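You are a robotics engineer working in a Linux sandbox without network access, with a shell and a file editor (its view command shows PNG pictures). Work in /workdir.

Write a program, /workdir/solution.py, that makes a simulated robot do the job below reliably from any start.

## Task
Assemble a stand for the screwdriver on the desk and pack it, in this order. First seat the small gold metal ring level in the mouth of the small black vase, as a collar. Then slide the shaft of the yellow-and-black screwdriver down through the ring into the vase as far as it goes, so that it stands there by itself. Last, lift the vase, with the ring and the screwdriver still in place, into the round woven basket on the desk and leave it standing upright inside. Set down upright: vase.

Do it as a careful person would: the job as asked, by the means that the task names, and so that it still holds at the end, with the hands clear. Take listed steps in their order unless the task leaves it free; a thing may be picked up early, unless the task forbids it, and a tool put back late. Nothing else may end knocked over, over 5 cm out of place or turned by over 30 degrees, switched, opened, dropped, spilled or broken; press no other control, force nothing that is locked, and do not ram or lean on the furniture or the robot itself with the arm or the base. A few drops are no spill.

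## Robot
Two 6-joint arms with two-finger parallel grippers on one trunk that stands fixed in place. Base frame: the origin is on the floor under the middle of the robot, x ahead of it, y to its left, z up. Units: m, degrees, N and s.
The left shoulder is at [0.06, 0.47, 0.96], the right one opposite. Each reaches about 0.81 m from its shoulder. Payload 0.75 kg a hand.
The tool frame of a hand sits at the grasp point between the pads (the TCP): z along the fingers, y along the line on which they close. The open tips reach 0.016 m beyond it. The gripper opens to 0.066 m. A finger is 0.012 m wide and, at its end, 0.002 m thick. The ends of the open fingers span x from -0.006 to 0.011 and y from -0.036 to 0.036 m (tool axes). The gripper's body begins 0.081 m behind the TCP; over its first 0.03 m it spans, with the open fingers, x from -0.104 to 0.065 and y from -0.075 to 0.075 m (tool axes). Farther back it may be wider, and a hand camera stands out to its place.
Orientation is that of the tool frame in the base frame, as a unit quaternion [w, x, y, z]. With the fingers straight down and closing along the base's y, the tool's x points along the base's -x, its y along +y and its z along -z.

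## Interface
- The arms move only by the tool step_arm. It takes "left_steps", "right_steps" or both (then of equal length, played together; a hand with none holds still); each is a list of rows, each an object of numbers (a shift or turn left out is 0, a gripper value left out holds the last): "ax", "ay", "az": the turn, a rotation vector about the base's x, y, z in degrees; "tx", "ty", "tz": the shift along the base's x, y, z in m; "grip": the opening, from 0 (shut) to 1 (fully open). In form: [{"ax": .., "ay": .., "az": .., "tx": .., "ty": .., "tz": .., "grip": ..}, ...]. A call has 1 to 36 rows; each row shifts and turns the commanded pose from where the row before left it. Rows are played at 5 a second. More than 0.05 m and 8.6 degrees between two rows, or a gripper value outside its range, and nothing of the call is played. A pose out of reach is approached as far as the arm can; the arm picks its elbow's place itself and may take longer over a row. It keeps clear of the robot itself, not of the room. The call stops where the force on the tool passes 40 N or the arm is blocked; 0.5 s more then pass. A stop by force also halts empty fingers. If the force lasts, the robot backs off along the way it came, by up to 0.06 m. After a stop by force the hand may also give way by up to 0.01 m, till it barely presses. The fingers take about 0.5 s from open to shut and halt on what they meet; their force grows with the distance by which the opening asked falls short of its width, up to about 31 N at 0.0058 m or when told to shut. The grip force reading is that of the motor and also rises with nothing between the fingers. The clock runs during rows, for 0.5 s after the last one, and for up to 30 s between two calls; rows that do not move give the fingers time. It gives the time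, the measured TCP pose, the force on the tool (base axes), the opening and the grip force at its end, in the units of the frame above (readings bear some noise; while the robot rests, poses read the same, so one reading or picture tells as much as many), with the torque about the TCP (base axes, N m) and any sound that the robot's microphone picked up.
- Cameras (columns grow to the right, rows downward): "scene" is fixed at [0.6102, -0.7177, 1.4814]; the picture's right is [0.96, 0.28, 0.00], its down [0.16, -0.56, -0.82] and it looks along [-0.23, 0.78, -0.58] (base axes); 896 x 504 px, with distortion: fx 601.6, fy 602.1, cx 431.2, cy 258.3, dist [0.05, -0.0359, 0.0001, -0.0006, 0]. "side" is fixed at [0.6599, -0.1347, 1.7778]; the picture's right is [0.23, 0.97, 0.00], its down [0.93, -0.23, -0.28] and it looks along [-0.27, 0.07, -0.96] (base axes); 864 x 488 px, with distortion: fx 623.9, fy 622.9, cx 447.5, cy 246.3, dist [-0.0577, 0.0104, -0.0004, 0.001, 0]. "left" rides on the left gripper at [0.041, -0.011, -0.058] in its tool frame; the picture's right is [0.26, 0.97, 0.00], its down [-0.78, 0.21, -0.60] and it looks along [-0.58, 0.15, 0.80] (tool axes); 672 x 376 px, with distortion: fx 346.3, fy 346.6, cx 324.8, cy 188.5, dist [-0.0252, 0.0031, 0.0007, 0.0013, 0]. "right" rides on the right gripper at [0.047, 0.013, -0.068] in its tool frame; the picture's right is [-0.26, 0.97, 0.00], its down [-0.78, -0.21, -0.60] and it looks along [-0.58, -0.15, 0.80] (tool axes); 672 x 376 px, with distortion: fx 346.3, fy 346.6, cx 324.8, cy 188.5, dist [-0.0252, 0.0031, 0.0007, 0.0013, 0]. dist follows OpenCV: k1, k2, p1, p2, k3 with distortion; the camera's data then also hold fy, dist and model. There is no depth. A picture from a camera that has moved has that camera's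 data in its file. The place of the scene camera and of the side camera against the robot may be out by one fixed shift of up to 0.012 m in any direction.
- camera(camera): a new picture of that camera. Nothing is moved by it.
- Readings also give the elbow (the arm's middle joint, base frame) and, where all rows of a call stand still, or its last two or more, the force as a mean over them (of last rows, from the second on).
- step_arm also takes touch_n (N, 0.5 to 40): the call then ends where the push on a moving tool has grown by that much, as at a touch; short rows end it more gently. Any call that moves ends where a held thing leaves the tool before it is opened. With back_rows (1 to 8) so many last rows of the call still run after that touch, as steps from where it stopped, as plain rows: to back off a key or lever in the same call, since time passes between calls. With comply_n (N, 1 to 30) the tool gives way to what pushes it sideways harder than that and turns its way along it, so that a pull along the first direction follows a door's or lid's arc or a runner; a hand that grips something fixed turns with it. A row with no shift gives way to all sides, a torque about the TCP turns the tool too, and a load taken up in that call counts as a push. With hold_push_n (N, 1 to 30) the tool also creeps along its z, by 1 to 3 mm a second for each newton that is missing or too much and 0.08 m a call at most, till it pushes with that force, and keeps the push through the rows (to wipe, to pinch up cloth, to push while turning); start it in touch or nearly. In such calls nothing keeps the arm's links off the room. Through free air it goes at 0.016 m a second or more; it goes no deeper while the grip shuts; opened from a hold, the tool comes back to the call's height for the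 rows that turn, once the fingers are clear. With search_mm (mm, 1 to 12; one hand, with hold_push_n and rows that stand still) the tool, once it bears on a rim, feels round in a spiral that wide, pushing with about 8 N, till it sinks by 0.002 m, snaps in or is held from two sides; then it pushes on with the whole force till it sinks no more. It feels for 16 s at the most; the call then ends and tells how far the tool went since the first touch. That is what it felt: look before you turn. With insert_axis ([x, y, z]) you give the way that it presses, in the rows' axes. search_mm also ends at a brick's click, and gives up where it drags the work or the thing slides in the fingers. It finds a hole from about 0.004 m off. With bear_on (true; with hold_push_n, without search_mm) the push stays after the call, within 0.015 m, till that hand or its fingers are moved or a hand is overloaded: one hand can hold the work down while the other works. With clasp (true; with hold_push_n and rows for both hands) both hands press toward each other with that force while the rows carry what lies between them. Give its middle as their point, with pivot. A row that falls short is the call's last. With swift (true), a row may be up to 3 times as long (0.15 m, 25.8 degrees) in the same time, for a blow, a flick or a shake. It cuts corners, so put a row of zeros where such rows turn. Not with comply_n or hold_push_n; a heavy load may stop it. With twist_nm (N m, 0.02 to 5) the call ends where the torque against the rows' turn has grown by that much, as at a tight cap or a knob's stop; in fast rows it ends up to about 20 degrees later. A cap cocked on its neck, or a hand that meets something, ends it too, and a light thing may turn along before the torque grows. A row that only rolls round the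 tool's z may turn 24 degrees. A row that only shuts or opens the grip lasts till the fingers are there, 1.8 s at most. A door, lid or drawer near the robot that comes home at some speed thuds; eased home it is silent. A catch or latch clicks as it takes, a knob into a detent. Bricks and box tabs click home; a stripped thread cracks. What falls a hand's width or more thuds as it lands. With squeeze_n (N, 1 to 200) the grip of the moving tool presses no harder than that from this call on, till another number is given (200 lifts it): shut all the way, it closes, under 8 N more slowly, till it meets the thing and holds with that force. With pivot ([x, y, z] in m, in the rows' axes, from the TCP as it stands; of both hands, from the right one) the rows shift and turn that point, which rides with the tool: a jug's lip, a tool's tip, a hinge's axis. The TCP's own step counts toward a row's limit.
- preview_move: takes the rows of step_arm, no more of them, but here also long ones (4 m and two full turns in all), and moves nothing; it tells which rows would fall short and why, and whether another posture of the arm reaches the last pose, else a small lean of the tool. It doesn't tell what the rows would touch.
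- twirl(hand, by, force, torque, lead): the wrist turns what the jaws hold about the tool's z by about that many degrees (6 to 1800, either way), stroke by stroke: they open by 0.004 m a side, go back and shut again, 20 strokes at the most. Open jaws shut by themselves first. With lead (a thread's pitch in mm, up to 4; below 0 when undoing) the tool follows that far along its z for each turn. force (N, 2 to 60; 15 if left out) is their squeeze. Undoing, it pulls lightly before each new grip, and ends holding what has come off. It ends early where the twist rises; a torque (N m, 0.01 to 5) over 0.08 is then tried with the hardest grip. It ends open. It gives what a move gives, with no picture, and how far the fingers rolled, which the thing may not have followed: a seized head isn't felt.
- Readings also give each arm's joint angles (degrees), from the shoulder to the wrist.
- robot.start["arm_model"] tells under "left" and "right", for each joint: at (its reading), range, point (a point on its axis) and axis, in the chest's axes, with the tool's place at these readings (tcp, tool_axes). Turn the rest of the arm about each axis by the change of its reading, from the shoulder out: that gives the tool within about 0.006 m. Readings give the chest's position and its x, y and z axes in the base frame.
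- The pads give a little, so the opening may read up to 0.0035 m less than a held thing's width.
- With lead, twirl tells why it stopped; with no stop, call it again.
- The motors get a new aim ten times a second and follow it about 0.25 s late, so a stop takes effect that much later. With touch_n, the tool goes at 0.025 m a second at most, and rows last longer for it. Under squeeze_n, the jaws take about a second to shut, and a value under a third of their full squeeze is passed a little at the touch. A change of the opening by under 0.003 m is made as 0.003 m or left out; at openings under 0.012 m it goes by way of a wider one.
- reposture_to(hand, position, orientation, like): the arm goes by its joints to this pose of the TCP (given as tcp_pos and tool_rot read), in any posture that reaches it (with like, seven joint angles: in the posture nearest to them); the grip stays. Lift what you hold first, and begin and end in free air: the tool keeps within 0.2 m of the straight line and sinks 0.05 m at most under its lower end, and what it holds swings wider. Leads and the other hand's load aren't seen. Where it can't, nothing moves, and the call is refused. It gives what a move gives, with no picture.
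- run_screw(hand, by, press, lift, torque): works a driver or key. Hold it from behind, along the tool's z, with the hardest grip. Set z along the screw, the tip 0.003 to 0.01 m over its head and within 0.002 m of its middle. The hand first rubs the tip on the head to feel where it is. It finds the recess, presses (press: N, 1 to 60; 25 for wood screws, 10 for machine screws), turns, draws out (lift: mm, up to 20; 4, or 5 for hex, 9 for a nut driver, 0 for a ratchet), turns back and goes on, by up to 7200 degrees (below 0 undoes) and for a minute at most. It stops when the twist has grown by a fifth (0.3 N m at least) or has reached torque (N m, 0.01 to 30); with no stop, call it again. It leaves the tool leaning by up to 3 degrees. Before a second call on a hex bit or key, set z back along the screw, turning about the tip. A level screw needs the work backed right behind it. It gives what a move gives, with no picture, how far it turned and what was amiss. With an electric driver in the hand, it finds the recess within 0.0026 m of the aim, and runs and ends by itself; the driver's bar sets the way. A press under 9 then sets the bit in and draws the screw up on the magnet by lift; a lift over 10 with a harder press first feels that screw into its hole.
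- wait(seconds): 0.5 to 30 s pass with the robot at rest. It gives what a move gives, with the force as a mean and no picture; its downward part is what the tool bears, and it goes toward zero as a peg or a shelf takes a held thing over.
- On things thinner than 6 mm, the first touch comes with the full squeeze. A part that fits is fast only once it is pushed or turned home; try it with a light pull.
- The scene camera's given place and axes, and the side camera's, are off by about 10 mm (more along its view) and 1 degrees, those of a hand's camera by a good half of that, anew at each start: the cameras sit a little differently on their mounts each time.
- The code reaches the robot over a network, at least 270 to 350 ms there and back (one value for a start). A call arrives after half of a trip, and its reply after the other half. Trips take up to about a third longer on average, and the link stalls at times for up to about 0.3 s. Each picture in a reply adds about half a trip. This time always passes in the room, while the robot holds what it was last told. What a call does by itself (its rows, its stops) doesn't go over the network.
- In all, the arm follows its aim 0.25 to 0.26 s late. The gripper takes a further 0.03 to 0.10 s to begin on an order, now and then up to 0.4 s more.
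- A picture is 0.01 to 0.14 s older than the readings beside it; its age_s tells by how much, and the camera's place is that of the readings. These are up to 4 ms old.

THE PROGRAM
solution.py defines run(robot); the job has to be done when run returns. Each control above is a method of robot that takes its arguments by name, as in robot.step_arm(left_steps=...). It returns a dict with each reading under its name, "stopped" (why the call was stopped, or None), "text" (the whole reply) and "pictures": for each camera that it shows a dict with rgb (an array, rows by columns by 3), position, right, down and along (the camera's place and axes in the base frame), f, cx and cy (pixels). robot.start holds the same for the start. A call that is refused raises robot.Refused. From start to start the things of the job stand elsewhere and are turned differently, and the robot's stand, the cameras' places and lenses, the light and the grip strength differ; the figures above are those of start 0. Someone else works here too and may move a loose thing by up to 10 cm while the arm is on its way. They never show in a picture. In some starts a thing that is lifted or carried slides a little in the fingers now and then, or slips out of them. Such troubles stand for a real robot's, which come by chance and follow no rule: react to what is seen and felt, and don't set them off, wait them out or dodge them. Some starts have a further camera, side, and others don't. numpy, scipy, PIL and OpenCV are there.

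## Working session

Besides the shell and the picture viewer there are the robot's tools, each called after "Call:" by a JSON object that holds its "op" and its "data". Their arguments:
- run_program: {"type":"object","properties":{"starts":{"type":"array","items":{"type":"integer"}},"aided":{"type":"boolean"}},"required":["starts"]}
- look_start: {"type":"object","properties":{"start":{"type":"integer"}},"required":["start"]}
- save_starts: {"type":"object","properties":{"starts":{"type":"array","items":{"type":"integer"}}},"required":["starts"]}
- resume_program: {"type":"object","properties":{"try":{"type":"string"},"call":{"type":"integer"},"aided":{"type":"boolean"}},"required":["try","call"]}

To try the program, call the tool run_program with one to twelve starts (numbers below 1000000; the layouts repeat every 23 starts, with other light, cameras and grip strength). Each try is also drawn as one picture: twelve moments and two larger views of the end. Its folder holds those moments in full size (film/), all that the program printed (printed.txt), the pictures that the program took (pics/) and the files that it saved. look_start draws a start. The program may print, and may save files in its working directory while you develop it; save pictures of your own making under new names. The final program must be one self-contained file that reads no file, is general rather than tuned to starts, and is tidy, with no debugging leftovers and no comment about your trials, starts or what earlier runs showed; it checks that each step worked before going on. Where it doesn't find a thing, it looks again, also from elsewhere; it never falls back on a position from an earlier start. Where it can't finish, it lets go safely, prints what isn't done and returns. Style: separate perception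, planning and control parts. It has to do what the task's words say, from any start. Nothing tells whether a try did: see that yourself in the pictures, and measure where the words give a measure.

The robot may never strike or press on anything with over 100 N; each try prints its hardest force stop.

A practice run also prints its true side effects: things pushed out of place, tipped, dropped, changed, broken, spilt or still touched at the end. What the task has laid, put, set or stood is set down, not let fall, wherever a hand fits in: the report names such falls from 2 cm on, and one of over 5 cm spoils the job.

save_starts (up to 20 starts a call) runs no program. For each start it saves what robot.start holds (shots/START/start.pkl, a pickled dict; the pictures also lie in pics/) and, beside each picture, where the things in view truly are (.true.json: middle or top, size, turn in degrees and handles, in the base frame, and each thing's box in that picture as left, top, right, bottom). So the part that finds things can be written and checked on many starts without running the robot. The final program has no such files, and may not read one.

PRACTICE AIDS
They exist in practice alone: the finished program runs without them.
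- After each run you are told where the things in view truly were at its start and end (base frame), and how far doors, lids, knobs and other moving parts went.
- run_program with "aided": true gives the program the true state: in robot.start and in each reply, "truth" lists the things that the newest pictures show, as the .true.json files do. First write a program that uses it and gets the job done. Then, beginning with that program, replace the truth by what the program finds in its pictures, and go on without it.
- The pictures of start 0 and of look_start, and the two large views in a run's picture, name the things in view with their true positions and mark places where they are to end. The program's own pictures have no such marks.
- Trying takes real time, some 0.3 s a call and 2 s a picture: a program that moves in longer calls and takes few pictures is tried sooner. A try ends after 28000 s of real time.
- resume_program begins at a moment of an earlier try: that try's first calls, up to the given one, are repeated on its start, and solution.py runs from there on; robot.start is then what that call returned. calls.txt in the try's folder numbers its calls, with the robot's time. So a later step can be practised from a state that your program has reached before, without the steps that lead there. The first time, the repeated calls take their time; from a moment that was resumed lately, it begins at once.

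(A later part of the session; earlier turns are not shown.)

```bash
cd /workdir && cat src/40_planning.py
```

```text
# ======================================================================================
# Planning
# ======================================================================================

LOW_CLUTTER_Z = DESK_Z + 0.055  # only the fingers go lower than this
TRAVEL_Z = DESK_Z + 0.13  # on longer ways nothing goes lower than this
OPENINGS = {RING: FULL_OPENING, DRIVER: 0.045, VASE: FULL_OPENING}  # of the fingers, as they come to each thing
NECK_HEIGHT = 0.091

# Joint angles in degrees: from where the hands' cameras look the desk over, and where the arms wait.
SURVEY = {"right": [(55, 21, 72, -7, 57, 101), (42, 34, 51, 26, 73, 88), (37, 19, 80, 39, 48, 96),
                    (46, 40, 31, -9, 114, -38), (39, 8, 90, -14, 64, -81), (57, 40, 42, -39, 79, -107),
                    (66, 29, 67, -51, 101, -45), (66, 21, 82, -57, 88, -20)],
          "left": [(59, 33, 49, 11, 82, 83), (53, 37, 43, 14, 79, 96), (53, 21, 66, -2, 88, 25),
                   (56, 37, 41, -15, 93, -66), (56, 37, 48, -27, 72, -106), (67, 36, 59, -62, 72, -100),
                   (68, 34, 61, -58, 84, -66), (65, 6, 102, -52, 50, -70)]}
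PARK = {"right": (55, -28, 106, 0, 86, -10), "left": (62, -28, 106, 0, 90, 8)}
RAISED = np.array([0, -14, 0, 0, 0, 0])  # takes a survey pose above the standing screwdriver

# One way to bring a hand to a pose: by a straight slide from the pose shifted by `back`,
# where the joints stand at `entry`.
Way = namedtuple("Way", "cost arm goal back entry free_axis")


def cheapest(ways):
    return min((way for way in ways if way), key=lambda way: way.cost, default=None)


def awkwardness(chain, q, free_axis):
    """Grows as the arm is stretched, its wrist is straight, or a joint nears its stop."""
    stretch = max(0.0, 0.9 - q[2]) / 0.5
    straight = 0.0 if free_axis is not None else max(0.0, 0.55 - abs(q[4])) / 0.25
    room = np.minimum(q - chain.limits[:, 0], chain.limits[:, 1] - q)[3:]
    return stretch ** 2 + straight ** 2 + np.sum(np.maximum(0.0, 1 - room / 0.4) ** 2) + 0.03 * np.sum(q[[3, 5]] ** 2)


class Planner:
    """Chooses hands, grips and ways that keep clear of everything that is known."""

    def __init__(self, arms, scene):
        self.arms, self.scene = arms, scene

    def surroundings(self, arm, *without, other_parked=True):
        """A function that tells for spheres how far each stays from the things at rest and the other arm."""
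        bodies = self.scene.bodies(*without, *self.scene.riders(arm))
        other = next(a for a in self.arms.values() if a is not arm)
        places, sizes = other.chain.spheres(np.radians(PARK[other.hand]) if other_parked else other.joints, FULL_OPENING)

        def gaps(centres, radii):
            to_arm = (np.linalg.norm(centres[:, None] - places, axis=2) - sizes).min(1) - 0.02
            return np.min([to_arm] + [solid.distance(pose, centres) for solid, pose in bodies], axis=0) - radii
        return gaps

    def way(self, arm, goal, back, opening, gaps, penalty=0.0, free_axis=None, wariness=4.0):
        """The better way of the wrist to slide to a goal from further back (in the tool's axes), or None."""
        chain, ways, back = arm.chain, [], goal.R @ back
        for q in chain.postures(goal):
            if free_axis is not None:
                q = chain.solve(goal, [*q[:3], 0.0, q[4] * np.cos(q[3]), 0.0], free_axis)
            path = [q]
            while path[-1] is not None and len(path) < 4:
                path.append(chain.solve(shifted(goal, back * len(path) / 3), path[-1], free_axis))
            if path[-1] is None or np.abs(np.diff(path, axis=0)).max() > 0.7:
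                continue
            room, crowding = [], 0.0
            for q in path:
                centres, radii = chain.spheres(q, opening)
                room += [gaps(centres, radii).min(), np.min((centres[:, 2] - radii)[FINGER_COUNT:]) - LOW_CLUTTER_Z + 0.01]
                crowding = max(crowding, self.scene.clutter.nearness(centres, radii))
            if min(room) > 0.001:
                cost = max(awkwardness(chain, q, free_axis) for q in path) + 3 * max(0.0, 1 - min(room) / 0.02) ** 2
                ways.append(Way(cost + penalty + wariness * crowding, arm, goal, back, path[-1], free_axis))
        return cheapest(ways)

    def route(self, arm, goal):
        """Joint angles from where the arm stands to the goal, in an arch that is just high enough."""
        chain, start, gaps = arm.chain, arm.joints, self.surroundings(arm, other_parked=False)
        load = [(solid, compose(inverse(arm.pose), self.scene.pose(solid))) for solid in self.scene.riders(arm)]

        def room(q):
            centres, radii = chain.spheres(q, arm.opening)
            for solid, place in load:
                more_centres, more_radii = solid.spheres(compose(chain.true_pose(q), place))
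                centres, radii = np.vstack([centres, more_centres]), np.r_[radii, more_radii]
            return np.array([gaps(centres, radii).min() - 0.025, np.min(centres[:, 2] - radii) - TRAVEL_Z])

        needed = np.minimum(0.0, np.minimum(room(start), room(goal))) - 0.003
        travel = np.linalg.norm(chain.pose(goal).p - chain.pose(start).p)
        best = None
        for arch in np.radians([0, 5, 10, 15, 22, 30]):
            shares = eased(int(max((travel + arch) / 0.035, np.abs(goal - start).max() / 0.14)) + 1)
            path = start + np.outer(shares, goal - start) - np.outer(arch * np.sin(np.pi * shares), [0, 1, 0, 0, 0, 0])
            lack = np.max(needed - np.array([room(q) for q in path]))
            if best is None or lack < best[0]:
                best = (lack, path)
            if lack <= 0:
                break
        if best[0] > 0.015:
            raise Setback(f"there is no free way for the {arm.hand} arm")
        return best[1]

    def upright(self, arm, place):
        """The pose of the hand, turned as little as may be, that has its load upright at a place."""
        held = self.scene.places[self.scene.load(arm)]
        axis = arm.pose.R @ held.R[:, 2]
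        R = turn(unit(np.cross(axis, UP)) * angle_between(axis, UP)) @ arm.pose.R
        return Pose(place - R @ held.p, R)

    def put_upright(self, arm, hold, place, back, opening, *without):
        """A way to bring a thing to a place, upright and turned as suits the arm. Hold is the tool in its frame."""
        gaps = self.surroundings(arm, *without)
        poses = [Pose(place, turn(UP * yaw)) for yaw in np.radians(np.arange(0, 360, 10))]
        return cheapest(self.way(arm, compose(pose, hold), back, opening, gaps) for pose in poses)

    def paired(self, solid, groups, put):
        """The cheapest way to take a thing, counting in the way to put it down afterwards.

        Each group lists ways that hold the thing alike.
        """
        best = None
        for take in sorted(filter(None, map(cheapest, groups)), key=lambda way: way.cost):
            if best is None or take.cost < best.cost:
                later = put(take.arm, compose(inverse(self.scene.pose(solid)), take.goal))
                best = cheapest([best, later and take._replace(cost=take.cost + later.cost)])
        return best

    def take_ring(self):
        """By its outer wall, with both fingertips level and just above the desk."""
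        groups = []
        for arm, tilt in product(self.arms.values(), np.radians([0, -10, 10, -20, 20])):
            gaps = self.surroundings(arm, RING)
            pinch = np.array([PAD_MIDDLE, 0.0, TIP_LENGTH - 0.003 + 0.003 * abs(np.sin(tilt))])
            goals = [Pose(self.scene.pose(RING).p - R @ pinch, R)
                     for R in (tool_axes(yaw, tilt) for yaw in np.radians(np.arange(0, 360, 15)))]
            groups.append([self.way(arm, goal, [0, 0, -0.13], FULL_OPENING, gaps, 10 * tilt ** 2) for goal in goals])
        return self.paired(RING, groups, self.put_ring)

    def put_ring(self, arm, hold):
        place = self.scene.pose(VASE).p + UP * (VASE.height + 0.003)
        return self.put_upright(arm, hold, place, [0, 0, -0.06], 0.05, VASE, RING)

    def press_ring(self, yaws):
        """Both fingertips on top of the seated ring, with the hand at one of the headings."""
        top = self.scene.pose(VASE).p + UP * (RING_SEAT + RING_TUBE)
        axes = [(tool_axes(yaw, tilt), 60 * tilt ** 2) for yaw in yaws for tilt in np.radians([0, 8, -8, 16, -16])]
        return cheapest(self.way(arm, Pose(top - R @ [PAD_MIDDLE, 0, TIP_LENGTH], R), [0, 0, -0.05], 0.03,
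                                 self.surroundings(arm, VASE, RING), penalty)
                        for arm in self.arms.values() for R, penalty in axes)

    def take_driver(self):
        """Across its handle, with the fingers leant toward the tip, so that the hand's camera sees the shaft."""
        driver, groups = self.scene.pose(DRIVER), []
        yaw = np.arctan2(-driver.R[1, 2], -driver.R[0, 2])
        for arm, along, tilt in product(self.arms.values(), (0.12, 0.14, 0.165), np.radians([5, 18, 28, 38])):
            gaps, spot, takes = self.surroundings(arm, DRIVER), driver.p + along * driver.R[:, 2], []
            for roll in np.radians([0, -7, 7, -14, 14, -21, 21]):
                R = tool_axes(yaw, tilt, roll)
                below = spot[2] - DESK_Z - 0.001 - 0.005 * np.sin(tilt) - OPENINGS[DRIVER] / 2 * abs(np.sin(roll))
                goal = Pose(spot - R @ [PAD_MIDDLE, 0, TIP_LENGTH + below / R[2, 2]], R)
                penalty = 25 * (roll ** 2 + abs(along - 0.14)) + 3 * (tilt - 0.3) ** 2
                takes += [self.way(arm, goal, back, OPENINGS[DRIVER], gaps, penalty) for back in (0.12 * UP @ R, [0, 0, -0.13])]
            groups.append(takes)
        return self.paired(DRIVER, groups, self.put_driver)

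    def put_driver(self, arm, hold):
        place = self.scene.pose(VASE).p + UP * DRIVER_SEAT
        return self.put_upright(arm, hold, place, 0.135 * UP @ hold.R, OPENINGS[DRIVER], DRIVER)

    def vase_way(self, arm, foot, pitch, back, gaps, **weights):
        """The hand at the vase's neck, coming straight from its shoulder and pointing down by the pitch."""
        outward = foot - arm.chain.shoulder
        R = tool_axes(np.arctan2(outward[1], outward[0]), np.pi / 2 - pitch)
        goal = Pose(foot + UP * NECK_HEIGHT - R @ [PAD_MIDDLE, 0, 0], R)
        return self.way(arm, goal, back(R), FULL_OPENING, gaps, free_axis=UP, **weights)

    def take_vase(self):
        foot = self.scene.pose(VASE).p
        groups = [[self.vase_way(arm, foot, pitch, lambda R: [0, 0, -0.1], self.surroundings(arm))]
                  for arm, pitch in product(self.arms.values(), np.radians([10, 15, 20, 25, 30, 45, 60]))]
        return self.paired(VASE, groups, self.put_vase)

    def put_vase(self, arm, hold):
        """Into the basket, a little to the hand's side if the hand needs room at the rim."""
        floor = self.scene.pose(BASKET).p + UP * BASKET_FLOOR
        inward = unit((arm.chain.shoulder - floor) * [1, 1, 0])
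        gaps = self.surroundings(arm, VASE, *self.scene.riders(VASE))
        return cheapest(self.vase_way(arm, floor + offset * inward, np.arcsin(-hold.R[2, 2]), lambda R: 0.09 * UP @ R, gaps,
                                      penalty=60 * offset, wariness=0.0) for offset in (0.0, 0.004, 0.008, 0.012))

    def put_back(self, arm, origin):
        """To a free spot of the desk, near the pose from which the load was taken."""
        solid, gaps, ways = self.scene.load(arm), self.surroundings(arm), []
        for shift in product((0.0, 0.03, 0.06), (0.0, -0.03, 0.03, -0.06, 0.06), [0.0]):
            pose = shifted(origin, shift)
            goal, spheres = compose(pose, inverse(self.scene.places[solid])), solid.spheres(pose)
            if gaps(*spheres).min() > 0.005:
                penalty = 20 * np.linalg.norm(shift) + 10 * self.scene.clutter.nearness(*spheres)
                ways.append(self.way(arm, goal, 0.09 * UP @ goal.R, OPENINGS[solid], gaps, penalty, UP if solid is VASE else None))
        return cheapest(ways)
```

```bash
cd /workdir && cat src/38_scene.py src/10_geometry.py
```

```text
LEAST_SCORE = {VASE: 0.13, BASKET: 0.14, RING: 0.25, DRIVER: 0.16}
RING_SEAT = 0.111  # the height of a seated ring's middle over the vase's foot
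RING_RADIUS, RING_TUBE = 0.016, 0.005
DRIVER_SEAT = 0.014  # the height of the standing screwdriver's tip over the vase's foot
BASKET_FLOOR = 0.006

# Where each thing belongs, in the order of the job: in what, how high over its foot, how high over
# its own origin it pivots there, by how much it may lean, and how loosely it sits (shift and turn).
Seat = namedtuple("Seat", "home height pivot leans play sway")
SEATS = {RING: Seat(VASE, RING_SEAT, 0.0, (0.6, 1.2), (0.0015, 0.0015, 0.001), 0.15),
         DRIVER: Seat(VASE, DRIVER_SEAT, RING_SEAT - DRIVER_SEAT, (0.2,), (0.0015, 0.0015, 0.004), 0.05),
         VASE: Seat(BASKET, BASKET_FLOOR, 0.0, (), (0.007, 0.007, 0.001), 0.03)}


def centre_of(solid, pose):
    return pose.p + pose.R @ solid.centre


def lean(pose):
    return angle_between(pose.R[:, 2], UP)


class Scene:
    """Where the things are, kept up to date from the cameras.

    Each thing rides on a carrier: the desk (None), another thing, or an arm.
    """

    def __init__(self, link, calibration):
        self.link, self.calibration = link, calibration
        self.carriers, self.places = {}, {}
        self.lost = set(GUESSES)
        self.handled = set()
        self.portraits = {}
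        self.clutter = None

    # What is known

    def frame(self, carrier):
        if carrier is None:
            return Pose(np.zeros(3), np.eye(3))
        return self.pose(carrier) if isinstance(carrier, Solid) else carrier.pose

    def pose(self, solid):
        return compose(self.frame(self.carriers[solid]), self.places[solid])

    def note(self, solid, pose, carrier):
        self.carriers[solid], self.places[solid] = carrier, compose(inverse(self.frame(carrier)), pose)
        self.lost.discard(solid)
        if carrier is not None:
            self.handled.add(solid)

    def lose(self, solid):
        """Marks a thing as being somewhere else. What rides on it is expected to be with it."""
        self.note(solid, self.pose(solid), None)
        self.lost.add(solid)

    def riders(self, carrier):
        """The things that ride on a carrier, directly or by way of others."""
        direct = [solid for solid, own in self.carriers.items() if own is carrier]
        return direct + [rider for solid in direct for rider in self.riders(solid)]

    def load(self, arm):
        """The thing in an arm's fingers, or None."""
        return next((solid for solid, carrier in self.carriers.items() if carrier is arm), None)

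    def at_home(self, solid):
        return self.carriers.get(solid) is SEATS[solid].home

    def bodies(self, *without):
        unknown = self.lost.union(*map(self.riders, self.lost))
        return [(solid, self.pose(solid)) for solid in self.places if solid not in unknown and solid not in without]

    # Looking

    def look(self, *cameras):
        """New views from these cameras, or else from all."""
        return [self.calibration.place(self.link.picture(name)) for name in cameras or self.calibration.slots]

    def fit(self, solid, pose, views, freedom, pivot=None):
        """Fits a thing in those views that show its place best."""
        near = [view for view in views if np.any(view.sees(solid.outline(pose, view.p).points))]
        near.sort(key=lambda view: view.pixel_size(centre_of(solid, pose)))
        return fit_outline(solid, pose, near[:6], freedom, pivot, self.bodies(solid))

    def fit_on_desk(self, solid, pose, views):
        freedom = shifts(*np.diag([0.004, 0.004, 0.0005])) + (turns(0.05 * UP) if solid is DRIVER else [])
        return self.fit(solid, pose, views, freedom)

    def fit_at_home(self, solid, views):
        """The best match for a thing in the place where it belongs, at whatever lean."""
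        seat = SEATS[solid]
        pivot = seat.pivot * UP
        place = self.pose(seat.home).p + seat.height * UP + pivot
        tilts = [np.eye(3)] + [turn(tilt * heading(yaw)) for tilt in seat.leans for yaw in np.arange(6) * np.pi / 3]
        freedom = shifts(*np.diag(seat.play)) + turns([seat.sway, 0, 0], [0, seat.sway, 0])
        return max((self.fit(solid, Pose(place - R @ pivot, R), views, freedom, pivot) for R in tilts),
                   key=lambda match: match.score)

    def search(self, solid, views):
        """The best match for a thing anywhere on the desk, or None."""
        matches = [(merit * match.score, match) for merit, pose in GUESSES[solid](views)
                   for match in [self.fit_on_desk(solid, pose, views)]
                   if match.score > LEAST_SCORE[solid] and match.seen > 0.9]
        return max(matches, key=lambda pair: pair[0])[1] if matches else None

    def find(self, views):
        """Looks for the lost things on the desk and, once they have been handled, where they belong."""
        for solid in [solid for solid in GUESSES if solid in self.lost]:
            options = []
            if solid in self.handled:
                if SEATS[solid].home in self.lost:
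                    continue
                options.append((self.fit_at_home(solid, views), SEATS[solid].home))
            options.append((self.search(solid, views), None))
            options = [(match, carrier) for match, carrier in options if match and match.score > LEAST_SCORE[solid]]
            if options:
                match, carrier = max(options, key=lambda option: option[0].score)
                self.note(solid, match.pose, carrier)
                self.portraits[solid] = {view.name: Portrait(match.pose, view) for view in views}

    def confirm(self, solid, views):
        """Makes sure that a thing sits where it belongs, and notes how."""
        match = self.fit_at_home(solid, views)
        if match.score < LEAST_SCORE[solid]:
            self.lose(solid)
            raise Setback(f"the {solid.name} is not seen in the {SEATS[solid].home.name}")
        self.note(solid, match.pose, SEATS[solid].home)

    def follow_in_hand(self, solid, views):
        """Follows a held thing, which may have slid between the pads or pivoted on them."""
        arm = self.carriers[solid]
        x, y, z = arm.pose.R.T
        slack = 0.0015 if solid is RING else 0.004
        freedom = shifts(slack * x, 0.0005 * y, slack * z) + turns(0.08 * y) + (turns(0.015 * z) if solid is DRIVER else [])
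        match = self.fit(solid, self.pose(solid), views, freedom, inverse(self.places[solid]).p)
        if match.score > LEAST_SCORE[solid]:
            self.note(solid, match.pose, arm)
        return match

    def familiarity(self, solid, pose, views):
        """How like its portraits a thing looks in views from the same places, or None if too little of it shows."""
        portraits = self.portraits[solid]
        results = np.array([(0.0, 0.0)] + [likeness(solid, pose, view, portraits[view.name], self.bodies(solid))
                                           for view in views if view.name in portraits
                                           and np.linalg.norm(view.p - portraits[view.name].view.p) < 0.03])
        return np.average(results[:, 0], weights=results[:, 1]) if results[:, 1].sum() > 0.4 else None

    def follow_on_desk(self, solid, views):
        """Follows a thing that lies loose on the desk. Raises a setback if it is no longer there."""
        old = self.pose(solid)
        match = self.fit_on_desk(solid, old, views)
        strength = match.score / LEAST_SCORE[solid] if match.seen > 0.5 else None
        alike = max(filter(None, (self.familiarity(solid, pose, views) for pose in (old, match.pose))), default=None)
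        if alike is None:
            gone = strength is not None and strength < 1
        else:
            gone = alike < 0.35 and (strength or 0) < 2.2
        if gone:
            self.lose(solid)
            raise Setback(f"the {solid.name} is no longer where it was")
        if strength and strength > 1:
            self.note(solid, match.pose, None)
            for view in views:
                if np.mean(view.sees(solid.outline(match.pose, view.p).points)) > 0.7:
                    self.portraits[solid][view.name] = Portrait(match.pose, view)

    def follow(self, views):
        """Brings all that is held or lies loose up to date."""
        for solid, carrier in list(self.carriers.items()):
            if solid in self.lost or isinstance(carrier, Solid):
                continue
            if carrier is None:
                self.follow_on_desk(solid, views)
            else:
                self.follow_in_hand(solid, views)
"""Builds a screwdriver stand from a vase and a ring, and packs it into a basket.

The parts, in order: geometry, calibration, perception, planning, control, and the job itself.
Lengths are in metres and angles in radians, unless a name says otherwise.
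"""
from collections import namedtuple
from functools import cached_property
from itertools import combinations, product

import cv2
import numpy as np
from scipy import ndimage
from scipy.optimize import least_squares
from scipy.spatial.transform import Rotation

# ======================================================================================
# Geometry
# ======================================================================================

HANDS = ("left", "right")
DESK_Z = 0.80
UP = np.array([0.0, 0.0, 1.0])
JOINTS = [0, 1, 3, 4, 5, 6]  # the entries of a seven-joint reading that really turn

Pose = namedtuple("Pose", "p R")

# The corners of the near and the far finger as the hand's camera sees them, in the tool frame;
# y is counted outward from the finger's pad.
FINGER_OUTLINES = np.array([[[14.6, 10.2, -9.4], [9.9, -0.3, 14.2], [0.1, -0.6, 13.3], [-14.6, 3.5, -29.4]],
                            [[14.3, 9.7, -9.6], [8.9, -0.5, 15.8], [-0.8, -1.0, 14.7], [-14.4, 1.9, -29.3]]]) / 1000
# Spheres (x, y, z, radius) that wrap a finger, with y counted as above, and the body of the hand.
FINGER_SPHERES = np.array([[4, 1.5, 12, 4], [2.5, 4, 2, 7], [-3, 8, -10, 7], [5, 8, -10, 7], [-7, 11, -22, 8.5],
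                           [7, 11, -22, 8.5], [-11, 15.5, -36, 11], [11, 15.5, -36, 11], [-16, 17, -52, 11],
                           [0, 17, -52, 11], [16, 17, -52, 11], [-9, 17, -68, 12], [9, 17, -68, 12]]) / 1000
HAND_SPHERES = np.array([[0, y, -88, 20] for y in (-57, -28, 0, 28, 57)]
                        + [[x, side * y, z, r] for side in (-1, 1)
                           for x, y, z, r in ((49, 11, -80, 15), (-87, 16, -108, 20), (-66, 12, -116, 18))]
                        + [[-32, 0, -100, 18], [-30, 0, -120, 20], [0, 0, -115, 25], [0, 0, -145, 36], [0, 0, -175, 33]]) / 1000
FINGER_COUNT = 2 * len(FINGER_SPHERES)
PAD_MIDDLE = 0.003  # the middle of a fingertip along the tool's x
TIP_LENGTH = 0.016  # how far the fingertips reach beyond the TCP
FULL_OPENING = 0.066


class Setback(Exception):
    """A step did not work out, but may be tried again."""


def unit(v):
    v = np.asarray(v, float)
    return v / np.maximum(np.linalg.norm(v, axis=-1, keepdims=True), 1e-12)


def turn(vector):
    """The rotation matrix of a rotation vector."""
    return cv2.Rodrigues(np.asarray(vector, float))[0]


def turn_vector(matrix):
    return Rotation.from_matrix(matrix).as_rotvec()


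def angle_between(a, b):
    return float(np.arccos(np.clip(unit(a) @ unit(b), -1, 1)))


def heading(yaw):
    return np.array([np.cos(yaw), np.sin(yaw), 0.0])


def frame_about(axis):
    """A rotation matrix whose third column is the axis."""
    z = unit(axis)
    x = unit(np.cross([0.0, 1.0, 0.0] if abs(z[1]) < 0.9 else UP, z))
    return np.column_stack([x, np.cross(z, x), z])


def tool_axes(yaw, tilt, roll=0.0):
    """Fingers down, leant toward the heading by tilt, then rocked about that heading by roll."""
    return turn(UP * yaw) @ turn([roll, 0, 0]) @ turn([0, -tilt, 0]) @ np.diag([-1.0, 1.0, -1.0])


def compose(outer, inner):
    """The pose of something that is given in the frame of another pose."""
    return Pose(outer.p + outer.R @ inner.p, outer.R @ inner.R)


def inverse(pose):
    return Pose(-pose.R.T @ pose.p, pose.R.T)


def shifted(pose, shift):
    return Pose(pose.p + shift, pose.R)


def eased(count):
    """Shares of a way, from its first step to its end, with shorter steps at both ends."""
    if count < 3:
        return np.arange(1, count + 1) / count
    steps = np.r_[0.5, np.ones(count - 1), 0.5]
    return np.cumsum(steps) / steps.sum()


def reading_pose(reading, hand):
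    w, x, y, z = reading[hand + "_tool_rot"]
    return Pose(np.array(reading[hand + "_tcp_pos"], float), Rotation.from_quat([x, y, z, w]).as_matrix())


def reading_joints(reading, hand):
    return np.radians(np.array(reading[hand + "_joint angles"], float)[JOINTS])


def finger_corners(hand, opening):
    """The corners of both fingers' outlines in the tool frame."""
    corners = FINGER_OUTLINES.copy()
    corners[..., 1] = (corners[..., 1] + opening / 2) * np.array([[1], [-1]]) * (1 if hand == "right" else -1)
    return corners


class Chain:
    """The kinematics of one arm, with the zero errors of its joints once they are calibrated."""

    def __init__(self, start, hand):
        model = start["arm_model"][hand]
        chest = np.array(start["chest position"], float)
        self.home = np.radians(np.array(model["at"])[JOINTS])
        self.limits = np.radians(np.array(model["range"])[JOINTS])
        self.points = np.array(model["point"])[JOINTS] + chest
        self.axes = unit(np.array(model["axis"])[JOINTS])
        self.tool = Pose(np.array(model["tcp"]) + chest,
                         Rotation.from_matrix(np.array(model["tool_axes"]).T).as_matrix())
        self.shoulder = self.points[1]
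        self.zero_error = np.zeros(6)

    def links(self, q):
        """The tool's pose, and a point on each joint's axis and that axis, for joint angles q."""
        R, t, points, axes = np.eye(3), np.zeros(3), [], []
        for point, axis, angle in zip(self.points, self.axes, q - self.home):
            points.append(R @ point + t)
            axes.append(R @ axis)
            R = R @ turn(axis * angle)
            t = points[-1] - R @ point
        return Pose(R @ self.tool.p + t, R @ self.tool.R), np.array(points), np.array(axes)

    def pose(self, q):
        return self.links(q)[0]

    def true_pose(self, q):
        """Where the tool really is when the joints read q."""
        return self.pose(q + self.zero_error)

    def spheres(self, q, opening):
        """Centres and radii of spheres that wrap the fingers, the hand and the arm, in that order."""
        tool, points, _ = self.links(q + self.zero_error)
        finger = FINGER_SPHERES + [0, opening / 2, 0, 0]
        hand = np.vstack([finger, finger * [1, -1, 1, 1], HAND_SPHERES])
        arm = np.vstack([np.linspace(points[4], points[2], 9), np.linspace(points[2], points[1], 7)])
        return np.vstack([tool.p + hand[:, :3] @ tool.R.T, arm]), np.r_[hand[:, 3], [0.034] * 9, [0.05] * 7]

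    def correction(self, q, zero_error=None):
        """The rigid motion (R, t) that takes what is read at joint angles q to what is true."""
        read = self.pose(q)
        true = self.pose(q + (self.zero_error if zero_error is None else zero_error))
        R = true.R @ read.R.T
        return R, true.p - R @ read.p

    def allows(self, q):
        return bool(np.all(q > self.limits[:, 0] + 0.05) and np.all(q < self.limits[:, 1] - 0.05))

    def postures(self, goal):
        """The joint readings, one for each way that the wrist can bend, that put the tool at a true pose."""
        wrist = goal.p + goal.R @ self.tool.R.T @ (self.points[4] - self.tool.p)
        lengths = np.linalg.norm(self.points[[2, 4]] - self.points[[1, 2]], axis=1)
        if np.linalg.norm(wrist - self.shoulder) > lengths.sum() - 0.002:
            return []
        q = np.r_[self.home[:3], 0.0, 0.0, 0.0]
        for _ in range(20):
            pose, points, axes = self.links(q)
            if np.linalg.norm(wrist - points[4]) < 1e-4:
                break
            step = np.linalg.lstsq(np.cross(axes[:3], points[4] - points[:3]).T, wrist - points[4], rcond=None)[0]
            q[:3] += np.clip(step, -0.4, 0.4)
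        else:
            return []
        frame = np.column_stack([axes[3], axes[4], np.cross(axes[3], axes[4])])
        M = frame.T @ goal.R @ pose.R.T @ frame
        found = [np.r_[q[:3], np.arctan2(s * M[1, 0], -s * M[2, 0]), s * np.arccos(np.clip(M[0, 0], -1, 1)),
                       np.arctan2(s * M[0, 1], s * M[0, 2])] - self.zero_error for s in (1, -1)]
        return [q for q in found if self.allows(q)]

    def solve(self, goal, seed, free_axis=None):
        """Joint readings near the seed that put the tool at a true pose, or None.

        With free_axis the tool may end turned about that axis, and the forearm keeps its roll.
        """
        q = np.array(seed, float)
        keep = np.eye(3) if free_axis is None else frame_about(free_axis)[:, :2].T
        moving = [0, 1, 2, 3, 4, 5] if free_axis is None else [0, 1, 2, 4, 5]
        for _ in range(40):
            pose, points, axes = self.links(q + self.zero_error)
            if free_axis is None:
                twist = turn_vector(goal.R @ pose.R.T)
            else:
                twist = np.cross(pose.R @ goal.R.T @ free_axis, free_axis)
            miss = np.r_[goal.p - pose.p, 0.2 * keep @ twist]
            if np.abs(miss).max() < 2e-5:
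                return q if self.allows(q) else None
            jacobian = np.vstack([np.cross(axes, pose.p - points).T, 0.2 * keep @ axes.T])[:, moving]
            step = np.linalg.solve(jacobian.T @ jacobian + 2e-6 * np.eye(len(moving)), jacobian.T @ miss)
            q[moving] += step * min(1.0, 0.4 / max(np.abs(step).max(), 1e-9))
        return None


class View:
    """One picture together with the best known place of its camera."""

    def __init__(self, name, picture, reading):
        self.name = name
        self.rgb = np.asarray(picture["rgb"])
        self.height, self.width = self.rgb.shape[:2]
        self.K = np.array([[picture["f"], 0, picture["cx"]],
                           [0, picture.get("fy", picture["f"]), picture["cy"]], [0, 0, 1.0]])
        self.dist = np.array(picture.get("dist", np.zeros(5)), float)
        axes = np.column_stack([picture["right"], picture["down"], picture["along"]])
        self.given = Pose(np.array(picture["position"], float), Rotation.from_matrix(axes).as_matrix())
        self.p, self.R = self.given
        self.joints = {hand: reading_joints(reading, hand) for hand in HANDS}
        self.openings = {hand: reading[hand + "_gripper_width"] for hand in HANDS}
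        self.tool = reading_pose(reading, name) if name in HANDS else None
        self.depth = np.full((self.height, self.width), 9.0, np.float32)  # how far the robot leaves the view free

    @cached_property
    def colours(self):
        """The logarithms of red, green and blue, and a measure of yellowness that shadows change little."""
        logs = np.log(cv2.GaussianBlur(self.rgb.astype(np.float32), (0, 0), 0.8) + 12)
        return np.dstack([logs, logs @ np.float32([-0.8, 1.8, -1.0])])

    def sees(self, points):
        """Which of the points lie in the picture and are not hidden by the robot."""
        uv = np.rint(self.project(points)).astype(int)
        inside = np.all((uv >= 2) & (uv < [self.width - 2, self.height - 2]), axis=-1)
        uv[~inside] = 0
        return inside & ((points - self.p) @ self.R[:, 2] < self.depth[uv[..., 1], uv[..., 0]])

    def pixels(self, local):
        """The pixels of points that are given in the camera's own axes."""
        depth = np.maximum(local[..., 2], 1e-3)
        x, y = local[..., 0] / depth, local[..., 1] / depth
        r2 = np.minimum(x * x + y * y, 1.6)
        k1, k2, p1, p2, k3 = self.dist
        radial = 1 + r2 * (k1 + r2 * (k2 + r2 * k3))
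        u = x * radial + 2 * p1 * x * y + p2 * (r2 + 2 * x * x)
        v = y * radial + p1 * (r2 + 2 * y * y) + 2 * p2 * x * y
        uv = np.stack([self.K[0, 0] * u + self.K[0, 2], self.K[1, 1] * v + self.K[1, 2]], -1)
        return np.where(local[..., 2:] > 1e-3, np.clip(uv, -2e4, 2e4), -2e4)

    def project(self, points):
        return self.pixels((np.asarray(points, float) - self.p) @ self.R)

    def local_rays(self, uv):
        flat = cv2.undistortPoints(np.asarray(uv, float).reshape(-1, 1, 2), self.K, self.dist).reshape(-1, 2)
        return np.column_stack([flat, np.ones(len(flat))])

    def pixel_size(self, point):
        """The width that one pixel covers at a point."""
        return float(np.linalg.norm(point - self.p)) / self.K[0, 0]


def sample(image, uv, outside=0.0):
    """Bilinear look-up of an image at an array of pixel places."""
    shape = uv.shape[:-1]
    flat = uv.reshape(-1, 2).astype(np.float32)
    count = len(flat)
    grid = np.resize(flat, (count // 1024 + 1, 1024, 2))
    values = cv2.remap(image, grid, None, cv2.INTER_LINEAR, borderValue=(outside,) * 4)
    return values.reshape(-1, *image.shape[2:])[:count].reshape(*shape, *image.shape[2:])


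def desk_grid(cell, z=DESK_Z, x_range=(0.2, 0.85), y_range=(-0.6, 0.45)):
    """A regular grid of points over the working area, indexed [x, y]."""
    x, y = np.meshgrid(np.arange(*x_range, cell), np.arange(*y_range, cell), indexing="ij")
    return np.stack([x, y, np.full_like(x, z)], -1)
```

```bash
cd /workdir && cat build.py tl.py t13.py; ls dev runs; cat dev/common.py dev/lift.py
```

```text
import glob,sys
s='\n\n'.join(open(f).read() for f in sorted(glob.glob('/workdir/src/*.py')))
open('/workdir/lib.py','w').write(s)
if len(sys.argv)>1: s+='\n\n'+''.join(open(f'/workdir/dev/{n}.py').read()+'\n' for n in sys.argv[1:])+'\n\n'+open('/workdir/dev/recorder.py').read()
open('/workdir/solution.py','w').write(s)
from off import *
r=Run(sys.argv[1]); a,b=int(sys.argv[2]),int(sys.argv[3]); h=sys.argv[4]; names=sys.argv[5:]; T={}
for i,(n,k,x) in enumerate(r.log):
    for t in x.get('truth') or []: T[t['name']]=t
    if not a<=i<=b: continue
    if n=='camera':
        if r.log[min(i+1,len(r.log)-1)][0]!='camera': print(i,'  look',[(nm,t['centre'],t['tilt']) for nm in names for q,t in T.items() if q.endswith(nm)])
    else:
        q=reading_joints(x,h); p=r.chains[h].true_pose(q)
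        print(i,n[:6],len(k.get(h+'_steps',[])),'t%.0f'%x['time_s'],p.p.round(3),np.degrees(q).round().astype(int),'w%.4f'%x[h+'_gripper_width'],'F',np.round(x[h+'_ft_force']).astype(int),(x['stopped'] or '')[:60],x.get('sound') or '')
from off import *
for name in sys.argv[1:]:
    log,notes=pickle.load(open(f'runs/{name}/log.pkl','rb')); out=name
    for h in HANDS:
        D=[]
        for n,k,x in log:
            if n=='step_arm' and len(k.get(h+'_steps',[]))>1 and not x['stopped']:
                D.append([np.degrees(reading_joints(x,h)[2]),np.linalg.norm(x[h+'_ft_force'])])
        D=np.array(D); out+=' | '+h[0]
        for a,b in ((25,38),(38,48),(48,58),(58,75),(75,100),(100,140)):
            s=D[(D[:,0]>a)&(D[:,0]<=b),1]; out+=' %2.0f'%s.max() if len(s) else '  -'
    print(out)
dev:
all.py
common.py
fine.py
fing.py
geo.py
lift.py
log.py
press.py
recorder.py
ring.py
state.py
surv.py

runs:
003_start2
004_start2
004_start6
005_start3
006_start2
006_start9
007_start2
008_start2
009_start2
010_start2
011_start2
012_start18
012_start19
012_start20
013_start2
014_start2
014_start20
014_start4
015_start2
016_start20
017_start2
018_start2
018_start4
019_start0
019_start1
019_start6
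020_start1
021_start1
022_start1
023_start1
def resume(rec):
    rec.start["pictures"] = dict.fromkeys(rec.start["cameras"])
    job = Job(rec); rec.start["pictures"] = {}
    cal, scene = job.calibration, job.scene; cal.values = STATE["cal"]
    for h in HANDS: cal.chains[h].zero_error = cal.values[cal.slots[h]][6:].copy()
    named = {s.name: s for s in GUESSES} | job.arms | {None: None}
    for n, c, p in STATE["snap"] or []:
        scene.carriers[named[n]], scene.places[named[n]] = named[c], Pose(*p); scene.lost.discard(named[n]); scene.portraits[named[n]] = {}
        if c: scene.handled.add(named[n])
    scene.clutter = Clutter.__new__(Clutter); scene.clutter.corner = desk_grid(CELL)[0, 0, :2]; scene.clutter.gaps = np.ones((2, 2))
    return job
def tr(rec, name):
    t = [v for k, v in rec.T.items() if k.endswith(name)][0]; return f"{name} {t['centre']} tilt {t['tilt']}"
def est(job, s):
    p = job.scene.pose(s); return f"{s.name[:5]} {centre_of(s, p).round(4)} {np.degrees(lean(p)):.0f}"
def main(rec):
    job = resume(rec); arm = job.arms["right"]; home = arm.pose
    def go(tag, rows):
        t0 = job.link.reading["time_s"]
        x = job.link.call("step_arm", right_steps=rows); s = (x["stopped"] or ""); s = s[11:17] + s[72:84]
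        print(tag, "%.1fs" % (x["time_s"] - t0), arm.pose.p.round(3), np.degrees(arm.joints).round()[1:], np.round(x["right_ft_force"]), s)
    def reset():
        arm.synchronise(); arm.slide(shifted(home, [-.002, -.005, 0.012]), 0.005, UP); arm.slide(home, 0.003, UP)
    pre = [dict(tz=.009, ax=.645, ay=-.29)] * 4
    up = lambda d, n: [dict(tz=d)] * n
    reset(); go("pre", pre); go("steady .018x10", up(.018, 10))
    reset(); go("pre", pre); go(".018x5", up(.018, 5))
    reset(); go("pre", pre); go(".014x7", up(.014, 7))
    reset(); go("jump+.009x9", [dict(tz=.045, ax=2.58, ay=-1.17)] + up(.009, 9))
    reset(); go("pre", pre); go(".03x3", up(.03, 3))
    reset(); go("pre", pre); go("inward .018x5", [dict(tz=.018, tx=-.003, ty=-.006)] * 5)
    reset(); go("pre", pre); go("inward .01x9", [dict(tz=.01, tx=-.0015, ty=-.003)] * 9)
```

```bash
cd /workdir && cat dev/recorder.py dev/log.py; for r in 020 021 022 023; do echo == $r; cut -c1-170 runs/${r}_start1/printed.txt | head -30; done; python3 tl.py 019_start1 176 200 right vase
```

```text
import pickle as _pickle, traceback as _tb
np.set_printoptions(precision=4, suppress=True, linewidth=200)
_scenes = []; _init = Scene.__init__
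def _hook(self, *a): _init(self, *a); _scenes.append(self)
Scene.__init__ = _hook
class Recorder:
    def __init__(s, robot):
        s.robot, s.start, s.Refused = robot, robot.start, robot.Refused
        if "STATE" in globals(): s.start = {**STATE["start"], **{k: v for k, v in robot.start.items() if k != "pictures"}}
        s.log = [("start", {}, s.start)]; s.T = {}; s.see(robot.start); s.notes = {"snap": {}}
    def see(s, r):
        for t in r.get("truth") or []: s.T[t["name"]] = t
    def __getattr__(s, name):
        def f(**k):
            s.snap()
            r = getattr(s.robot, name)(**k); s.log.append((name, k, r)); s.see(r); return r
        return f
    def snap(s):
        if _scenes:
            c = _scenes[-1]; s.notes["cal"] = c.calibration.values
            s.notes["snap"][len(s.log) - 1] = [(k.name, getattr(v, "name", getattr(v, "hand", None)), tuple(c.places[k])) for k, v in c.carriers.items()]
    def save(s): s.snap(); _pickle.dump((s.log, s.notes), open("log.pkl", "wb"))
def run(robot):
    rec = Recorder(robot)
    try: main(rec)
    except Exception: _tb.print_exc(file=__import__("sys").stdout)
    finally: rec.save()
_run = run
def main(rec):
    import builtins
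    step = Job.step; trail = []
    def tr(name):
        t = [v for k, v in rec.T.items() if k.endswith(name)]
        return f"{name} {t[0]['centre']} {t[0]['tilt']}" if t else ""
    for n in "get_bearings find take seat_ring level_ring stand_driver pack_vase put_back check_result".split():
        def wrap(f, n=n):
            def g(self, *a):
                rec.notes.setdefault("steps", []).append((len(rec.log) - 1, n, getattr(a[0], "name", getattr(a[0], "hand", "")) if a else ""))
                return f(self, *a)
            return g
        setattr(Job, n, wrap(getattr(Job, n)))
    def pr(s): builtins.print(len(rec.log) - 1, s); rec.notes.setdefault("said", []).append((len(rec.log) - 1, s))
    globals()["print"] = pr
    try: _run(rec)
    finally: globals()["print"] = builtins.print
    print(" ".join(f"{i}:{n[:4]}{'-' + a[0] if a else ''}" for i, n, a in rec.notes["steps"]))
== 020
264.5 [0.3788, 0.1765, 0.8944] [64.2, 50.5, 0.0, 60.4, -8.1, 10.1, 10.2] [-1.5, -1.7, -3.4] [0.61, -0.25, 0.05] 
265.5 [0.3781, 0.1755, 0.895] [64.2, 50.5, 0.0, 59.5, -6.7, 12.6, 8.6] [-0.6, 0.2, -8.1] [0.54, -0.29, 0.03] 
266.5 [0.3778, 0.1743, 0.896] [64.2, 50.4, 0.0, 58.5, -5.6, 15.1, 7.3] [-2.1, -3.2, -12.1] [0.38, -0.21, 0.06] 
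267.5 [0.3783, 0.1751, 0.908] [64.1, 49.8, 0.0, 57.2, -5.0, 17.4, 6.8] [-0.4, 0.4, -12.4] [0.36, -0.23, -0.01] 
268.6 [0.3786, 0.1755, 0.9238] [64.1, 48.7, 0.0, 56.2, -4.5, 19.4, 6.2] [-0.8, -0.1, -12.2] [0.36, -0.21, 0.05] 
269.6 [0.3792, 0.1768, 0.9372] [64.1, 48.3, 0.0, 54.3, -4.1, 21.7, 5.7] [-0.2, -0.8, -12.4] [0.29, -0.24, 0.05] 
270.6 [0.3806, 0.1789, 0.9527] [64.1, 48.1, 0.0, 51.6, -3.7, 24.7, 5.3] [-0.2, 1.0, -12.3] [0.34, -0.24, 0.01] 
271.6 [0.3804, 0.1794, 0.9664] [64.1, 47.6, 0.0, 50.0, -3.1, 26.8, 4.7] [0.7, 1.0, -13.4] [0.32, -0.23, 0.04] 
272.7 [0.3813, 0.1806, 0.9817] [64.1, 47.5, 0.0, 47.1, -3.0, 29.7, 4.5] [-0.7, 0.2, -12.2] [0.31, -0.23, -0.01] 
274.4 [0.3795, 0.1777, 0.9457] [64.1, 47.5, 0.0, 55.2, -3.9, 20.0, 5.5] [9.0, 21.1, -1.2] [-0.45, 0.16, -0.01] 
276.1 [0.3803, 0.1789, 0.9836] [64.1, 46.8, 0.0, 48.3, -2.7, 29.1, 4.2] [0.0, 0.0, -12.2] [0.32, -0.25, -0.01] 
277.8 [0.3793, 0.1764, 0.9506] [64.0, 46.7, 0.0, 55.7, -3.1, 19.8, 4.7] [7.6, 16.0, 0.0] [-0.38, 0.24, -0.04] 
279.0 [0.381, 0.1777, 0.9829] [64.0, 46.6, 0.0, 48.7, -2.7, 28.8, 4.2] [0.0, -0.1, -12.1] [0.31, -0.22, 0.0] 
281.5 [0.3786, 0.1413, 0.9929] [62.4, 37.3, 0.0, 64.1, 0.8, 22.4, 0.2] [13.1, 27.2, -4.0] [-0.43, 0.15, 0.0] 
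283.9 [0.3809, 0.1778, 1.0182] [64.0, 44.4, 0.0, 47.7, -2.5, 29.3, 3.9] [-13.7, -29.1, -8.1] [0.44, -0.11, 0.02] 
285.4 [0.381, 0.1624, 0.9675] [63.3, 44.1, 0.0, 55.5, -1.5, 26.3, 2.7] [-8.9, -20.6, -5.9] [0.34, -0.11, -0.01] stopped in row 4 (right hand): the force on the tool passe
287.1 [0.3809, 0.2037, 0.9723] [65.1, 57.1, 0.0, 30.0, -3.4, 38.4, 5.0] [-13.9, -34.7, -7.5] [0.44, -0.08, 0.05] 
288.4 [0.3785, 0.1919, 0.9229] [64.8, 55.8, 0.0, 39.8, -3.1, 33.9, 4.8] [-11.6, -26.7, -3.4] [0.31, -0.1, 0.04] stopped in row 2 (right hand): the force on the tool passe
== 021
up 12 3.5s [39. 60.] 14.0 
vase out 32 7.4s [38. 42.] 12.0 
vase in 32 7.4s [26. 66.] 25.0 
vase out 32 7.5s [38. 43.] 34.0 
vase in 16 4.2s [27. 65.] 29.0 
vase out 32 7.4s [38. 42.] 36.0 
vase in 8 2.7s [26. 66.] 20.0 
vase out 32 7.5s [38. 41.] 36.0 
vase in 4 2.4s [36. 49.] 3.0 STOP ow 3 (rigt at 40 N (the re
vase out 32 7.5s [39. 42.] 10.0 
vase in {'touch_n': 40} 8 4.0s [26. 66.] 30.0 
vase out 32 7.5s [38. 41.] 37.0 
vase in {'comply_n': 30} 8 2.5s [37. 47.] 19.0 STOP ow 3 (rigt at 40 N (the re
vase out 32 7.4s [38. 42.] 16.0 
vase in {'swift': True} 8 2.7s [26. 67.] 29.0 
back 32 7.4s [38. 61.] 22.0 
down 16 4.2s [50. 62.] 5.0 
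away 20 5.0s [30. 90.] 20.0 
aside 20 5.0s [26. 67.] 9.0 
empty out 32 7.5s [38. 42.] 32.0 
empty in 32 7.4s [26. 66.] 26.0 
empty out 32 7.5s [38. 43.] 32.0 
empty in 16 4.2s [26. 66.] 26.0 
empty out 32 7.5s [38. 42.] 33.0 
empty in 8 2.6s [25. 67.] 26.0 
empty out 32 7.5s [39. 41.] 32.0 
empty in 4 1.9s [25. 66.] 27.0 
empty out 32 7.4s [39. 41.] 32.0 
empty in {'touch_n': 40} 8 4.1s [26. 66.] 27.0 
empty out 32 7.5s [38. 42.] 32.0 
== 022
down 1.9s [0.37  0.176 0.897] [49. 63.] [ 11.  26. -12.] 
out 1.8s [0.371 0.182 0.897] [50. 61.] [-11. -23.   1.] 
lift 0.020 3.2s [0.371 0.183 0.924] [49. 55.] [ 2.  1. -2.] STOP ow 7 (rigt at 40 N (the re
down 2.2s [0.369 0.177 0.899] [49. 63.] [ 11.  30. -10.] 
out 1.9s [0.375 0.181 0.898] [50. 61.] [ -8. -23.   2.] 
lift 0.020 2.9s [0.37  0.18  0.901] [50. 58.] [ -6. -13.  -4.] STOP ow 6 (rigt at 40 N (the re
down 2.0s [0.37  0.178 0.9  ] [49. 63.] [ 12.  29. -10.] 
out 1.9s [0.372 0.181 0.897] [50. 61.] [-10. -23.   1.] 
lift 0.020 3.0s [0.371 0.182 0.912] [50. 57.] [ 1. -0. -3.] STOP ow 6 (rigt at 40 N (the re
down 2.0s [0.369 0.177 0.899] [49. 63.] [ 11.  30. -10.] 
out 1.8s [0.372 0.18  0.896] [50. 62.] [-10. -22.   2.] 
lift 0.010 3.1s [0.371 0.182 0.98 ] [45. 55.] [ -0.   0. -14.] 
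down 4.2s [0.371 0.175 0.908] [48. 63.] [-1.  1.  2.] 
out 2.4s [0.372 0.183 0.896] [51. 61.] [ -8. -24.   0.] 
lift 0.005 4.9s [0.371 0.183 0.981] [45. 54.] [  2.   4. -13.] 
== 023
pre 1.8s [0.373 0.184 0.902] [50. 61. -9.  9. 11.] [  8.  23. -10.] 
steady .018x10 2.2s [0.376 0.186 0.933] [50. 53. -5. 21.  7.] [4. 8. 2.] row 6  40 N (the r
pre 1.6s [0.373 0.183 0.899] [50. 61. -5.  9.  7.] [  2.   6. -10.] 
.018x5 2.0s [0.376 0.185 0.924] [50. 54. -2. 19.  4.] [4. 8. 1.] row 5  40 N (the r
pre 1.6s [0.373 0.182 0.903] [50. 62. -2.  8.  3.] [14. 28. -9.] 
.014x7 2.2s [0.378 0.186 0.996] [45. 51. -1. 23.  2.] [ -0.   1. -12.] 
jump+.009x9 3.0s [0.373 0.187 0.93 ] [50. 54. -0. 20.  2.] [ 5. 10.  3.] row 10t 40 N (the 
pre 1.7s [0.373 0.182 0.898] [50. 61. -1.  8.  3.] [ 11.  23. -11.] 
.03x3 1.8s [0.377 0.186 0.939] [49. 53. -1. 21.  2.] [ 4. 10.  1.] row 3  40 N (the r
pre 1.6s [0.371 0.183 0.897] [50. 61.  2.  8. -0.] [  8.  19. -10.] 
inward .018x5 1.4s [0.368 0.176 0.897] [49. 63.  1.  9.  0.] [ -7. -17.   0.] row 3  40 N (the r
pre 1.6s [0.37  0.184 0.9  ] [50. 61.  0.  8.  2.] [ 13.  24. -11.] 
inward .01x9 2.6s [0.362 0.163 0.997] [38. 65.  0. 16.  2.] [10. 23. -6.] 
176   look [('vase', [0.369, 0.18, 0.855], 0)]
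177 step_a 3 t258 [0.36  0.163 0.905] [64 45 70 -7  6  8] w0.0660 F [ -8 -21   2]  
181   look [('vase', [0.369, 0.18, 0.855], 0)]
182 step_a 3 t261 [0.372 0.182 0.896] [64 50 61 -9  9 11] w0.0660 F [ -9 -23   2]  
183 step_a 2 t263 [0.371 0.183 0.896] [64 50 61 -9  9 11] w0.0431 F [ -8 -23   4]  
184 step_a 7 t266 [0.369 0.18  0.918] [65 49 57 -8 19 11] w0.0431 F [ 3 10  1] stopped in row 7 (right hand): the force on the tool passed  
185 repost 0 t267 [0.37  0.18  0.917] [65 49 57 -9 19 11] w0.0431 F [ -5 -15  -3]  
186 step_a 24 t268 [0.369 0.163 0.899] [64 47 63 -7 16  9] w0.0431 F [ -9 -24  -2] stopped in row 3 (right hand): the force on the tool passed  
187 repost 0 t269 [0.37  0.163 0.897] [64 47 63 -8 16 10] w0.0431 F [ 2  3 -1]  
188 step_a 24 t275 [ 0.366 -0.139  0.988] [ 46  -5 131  -6  -5   6] w0.0429 F [12 11 -8]  
192   look [('vase', [0.371, -0.132, 0.945], 22)]
193 step_a 2 t278 [ 0.366 -0.139  0.988] [ 46  -5 131  -7  -5   8] w0.0429 F [  1  -1 -11]  
```

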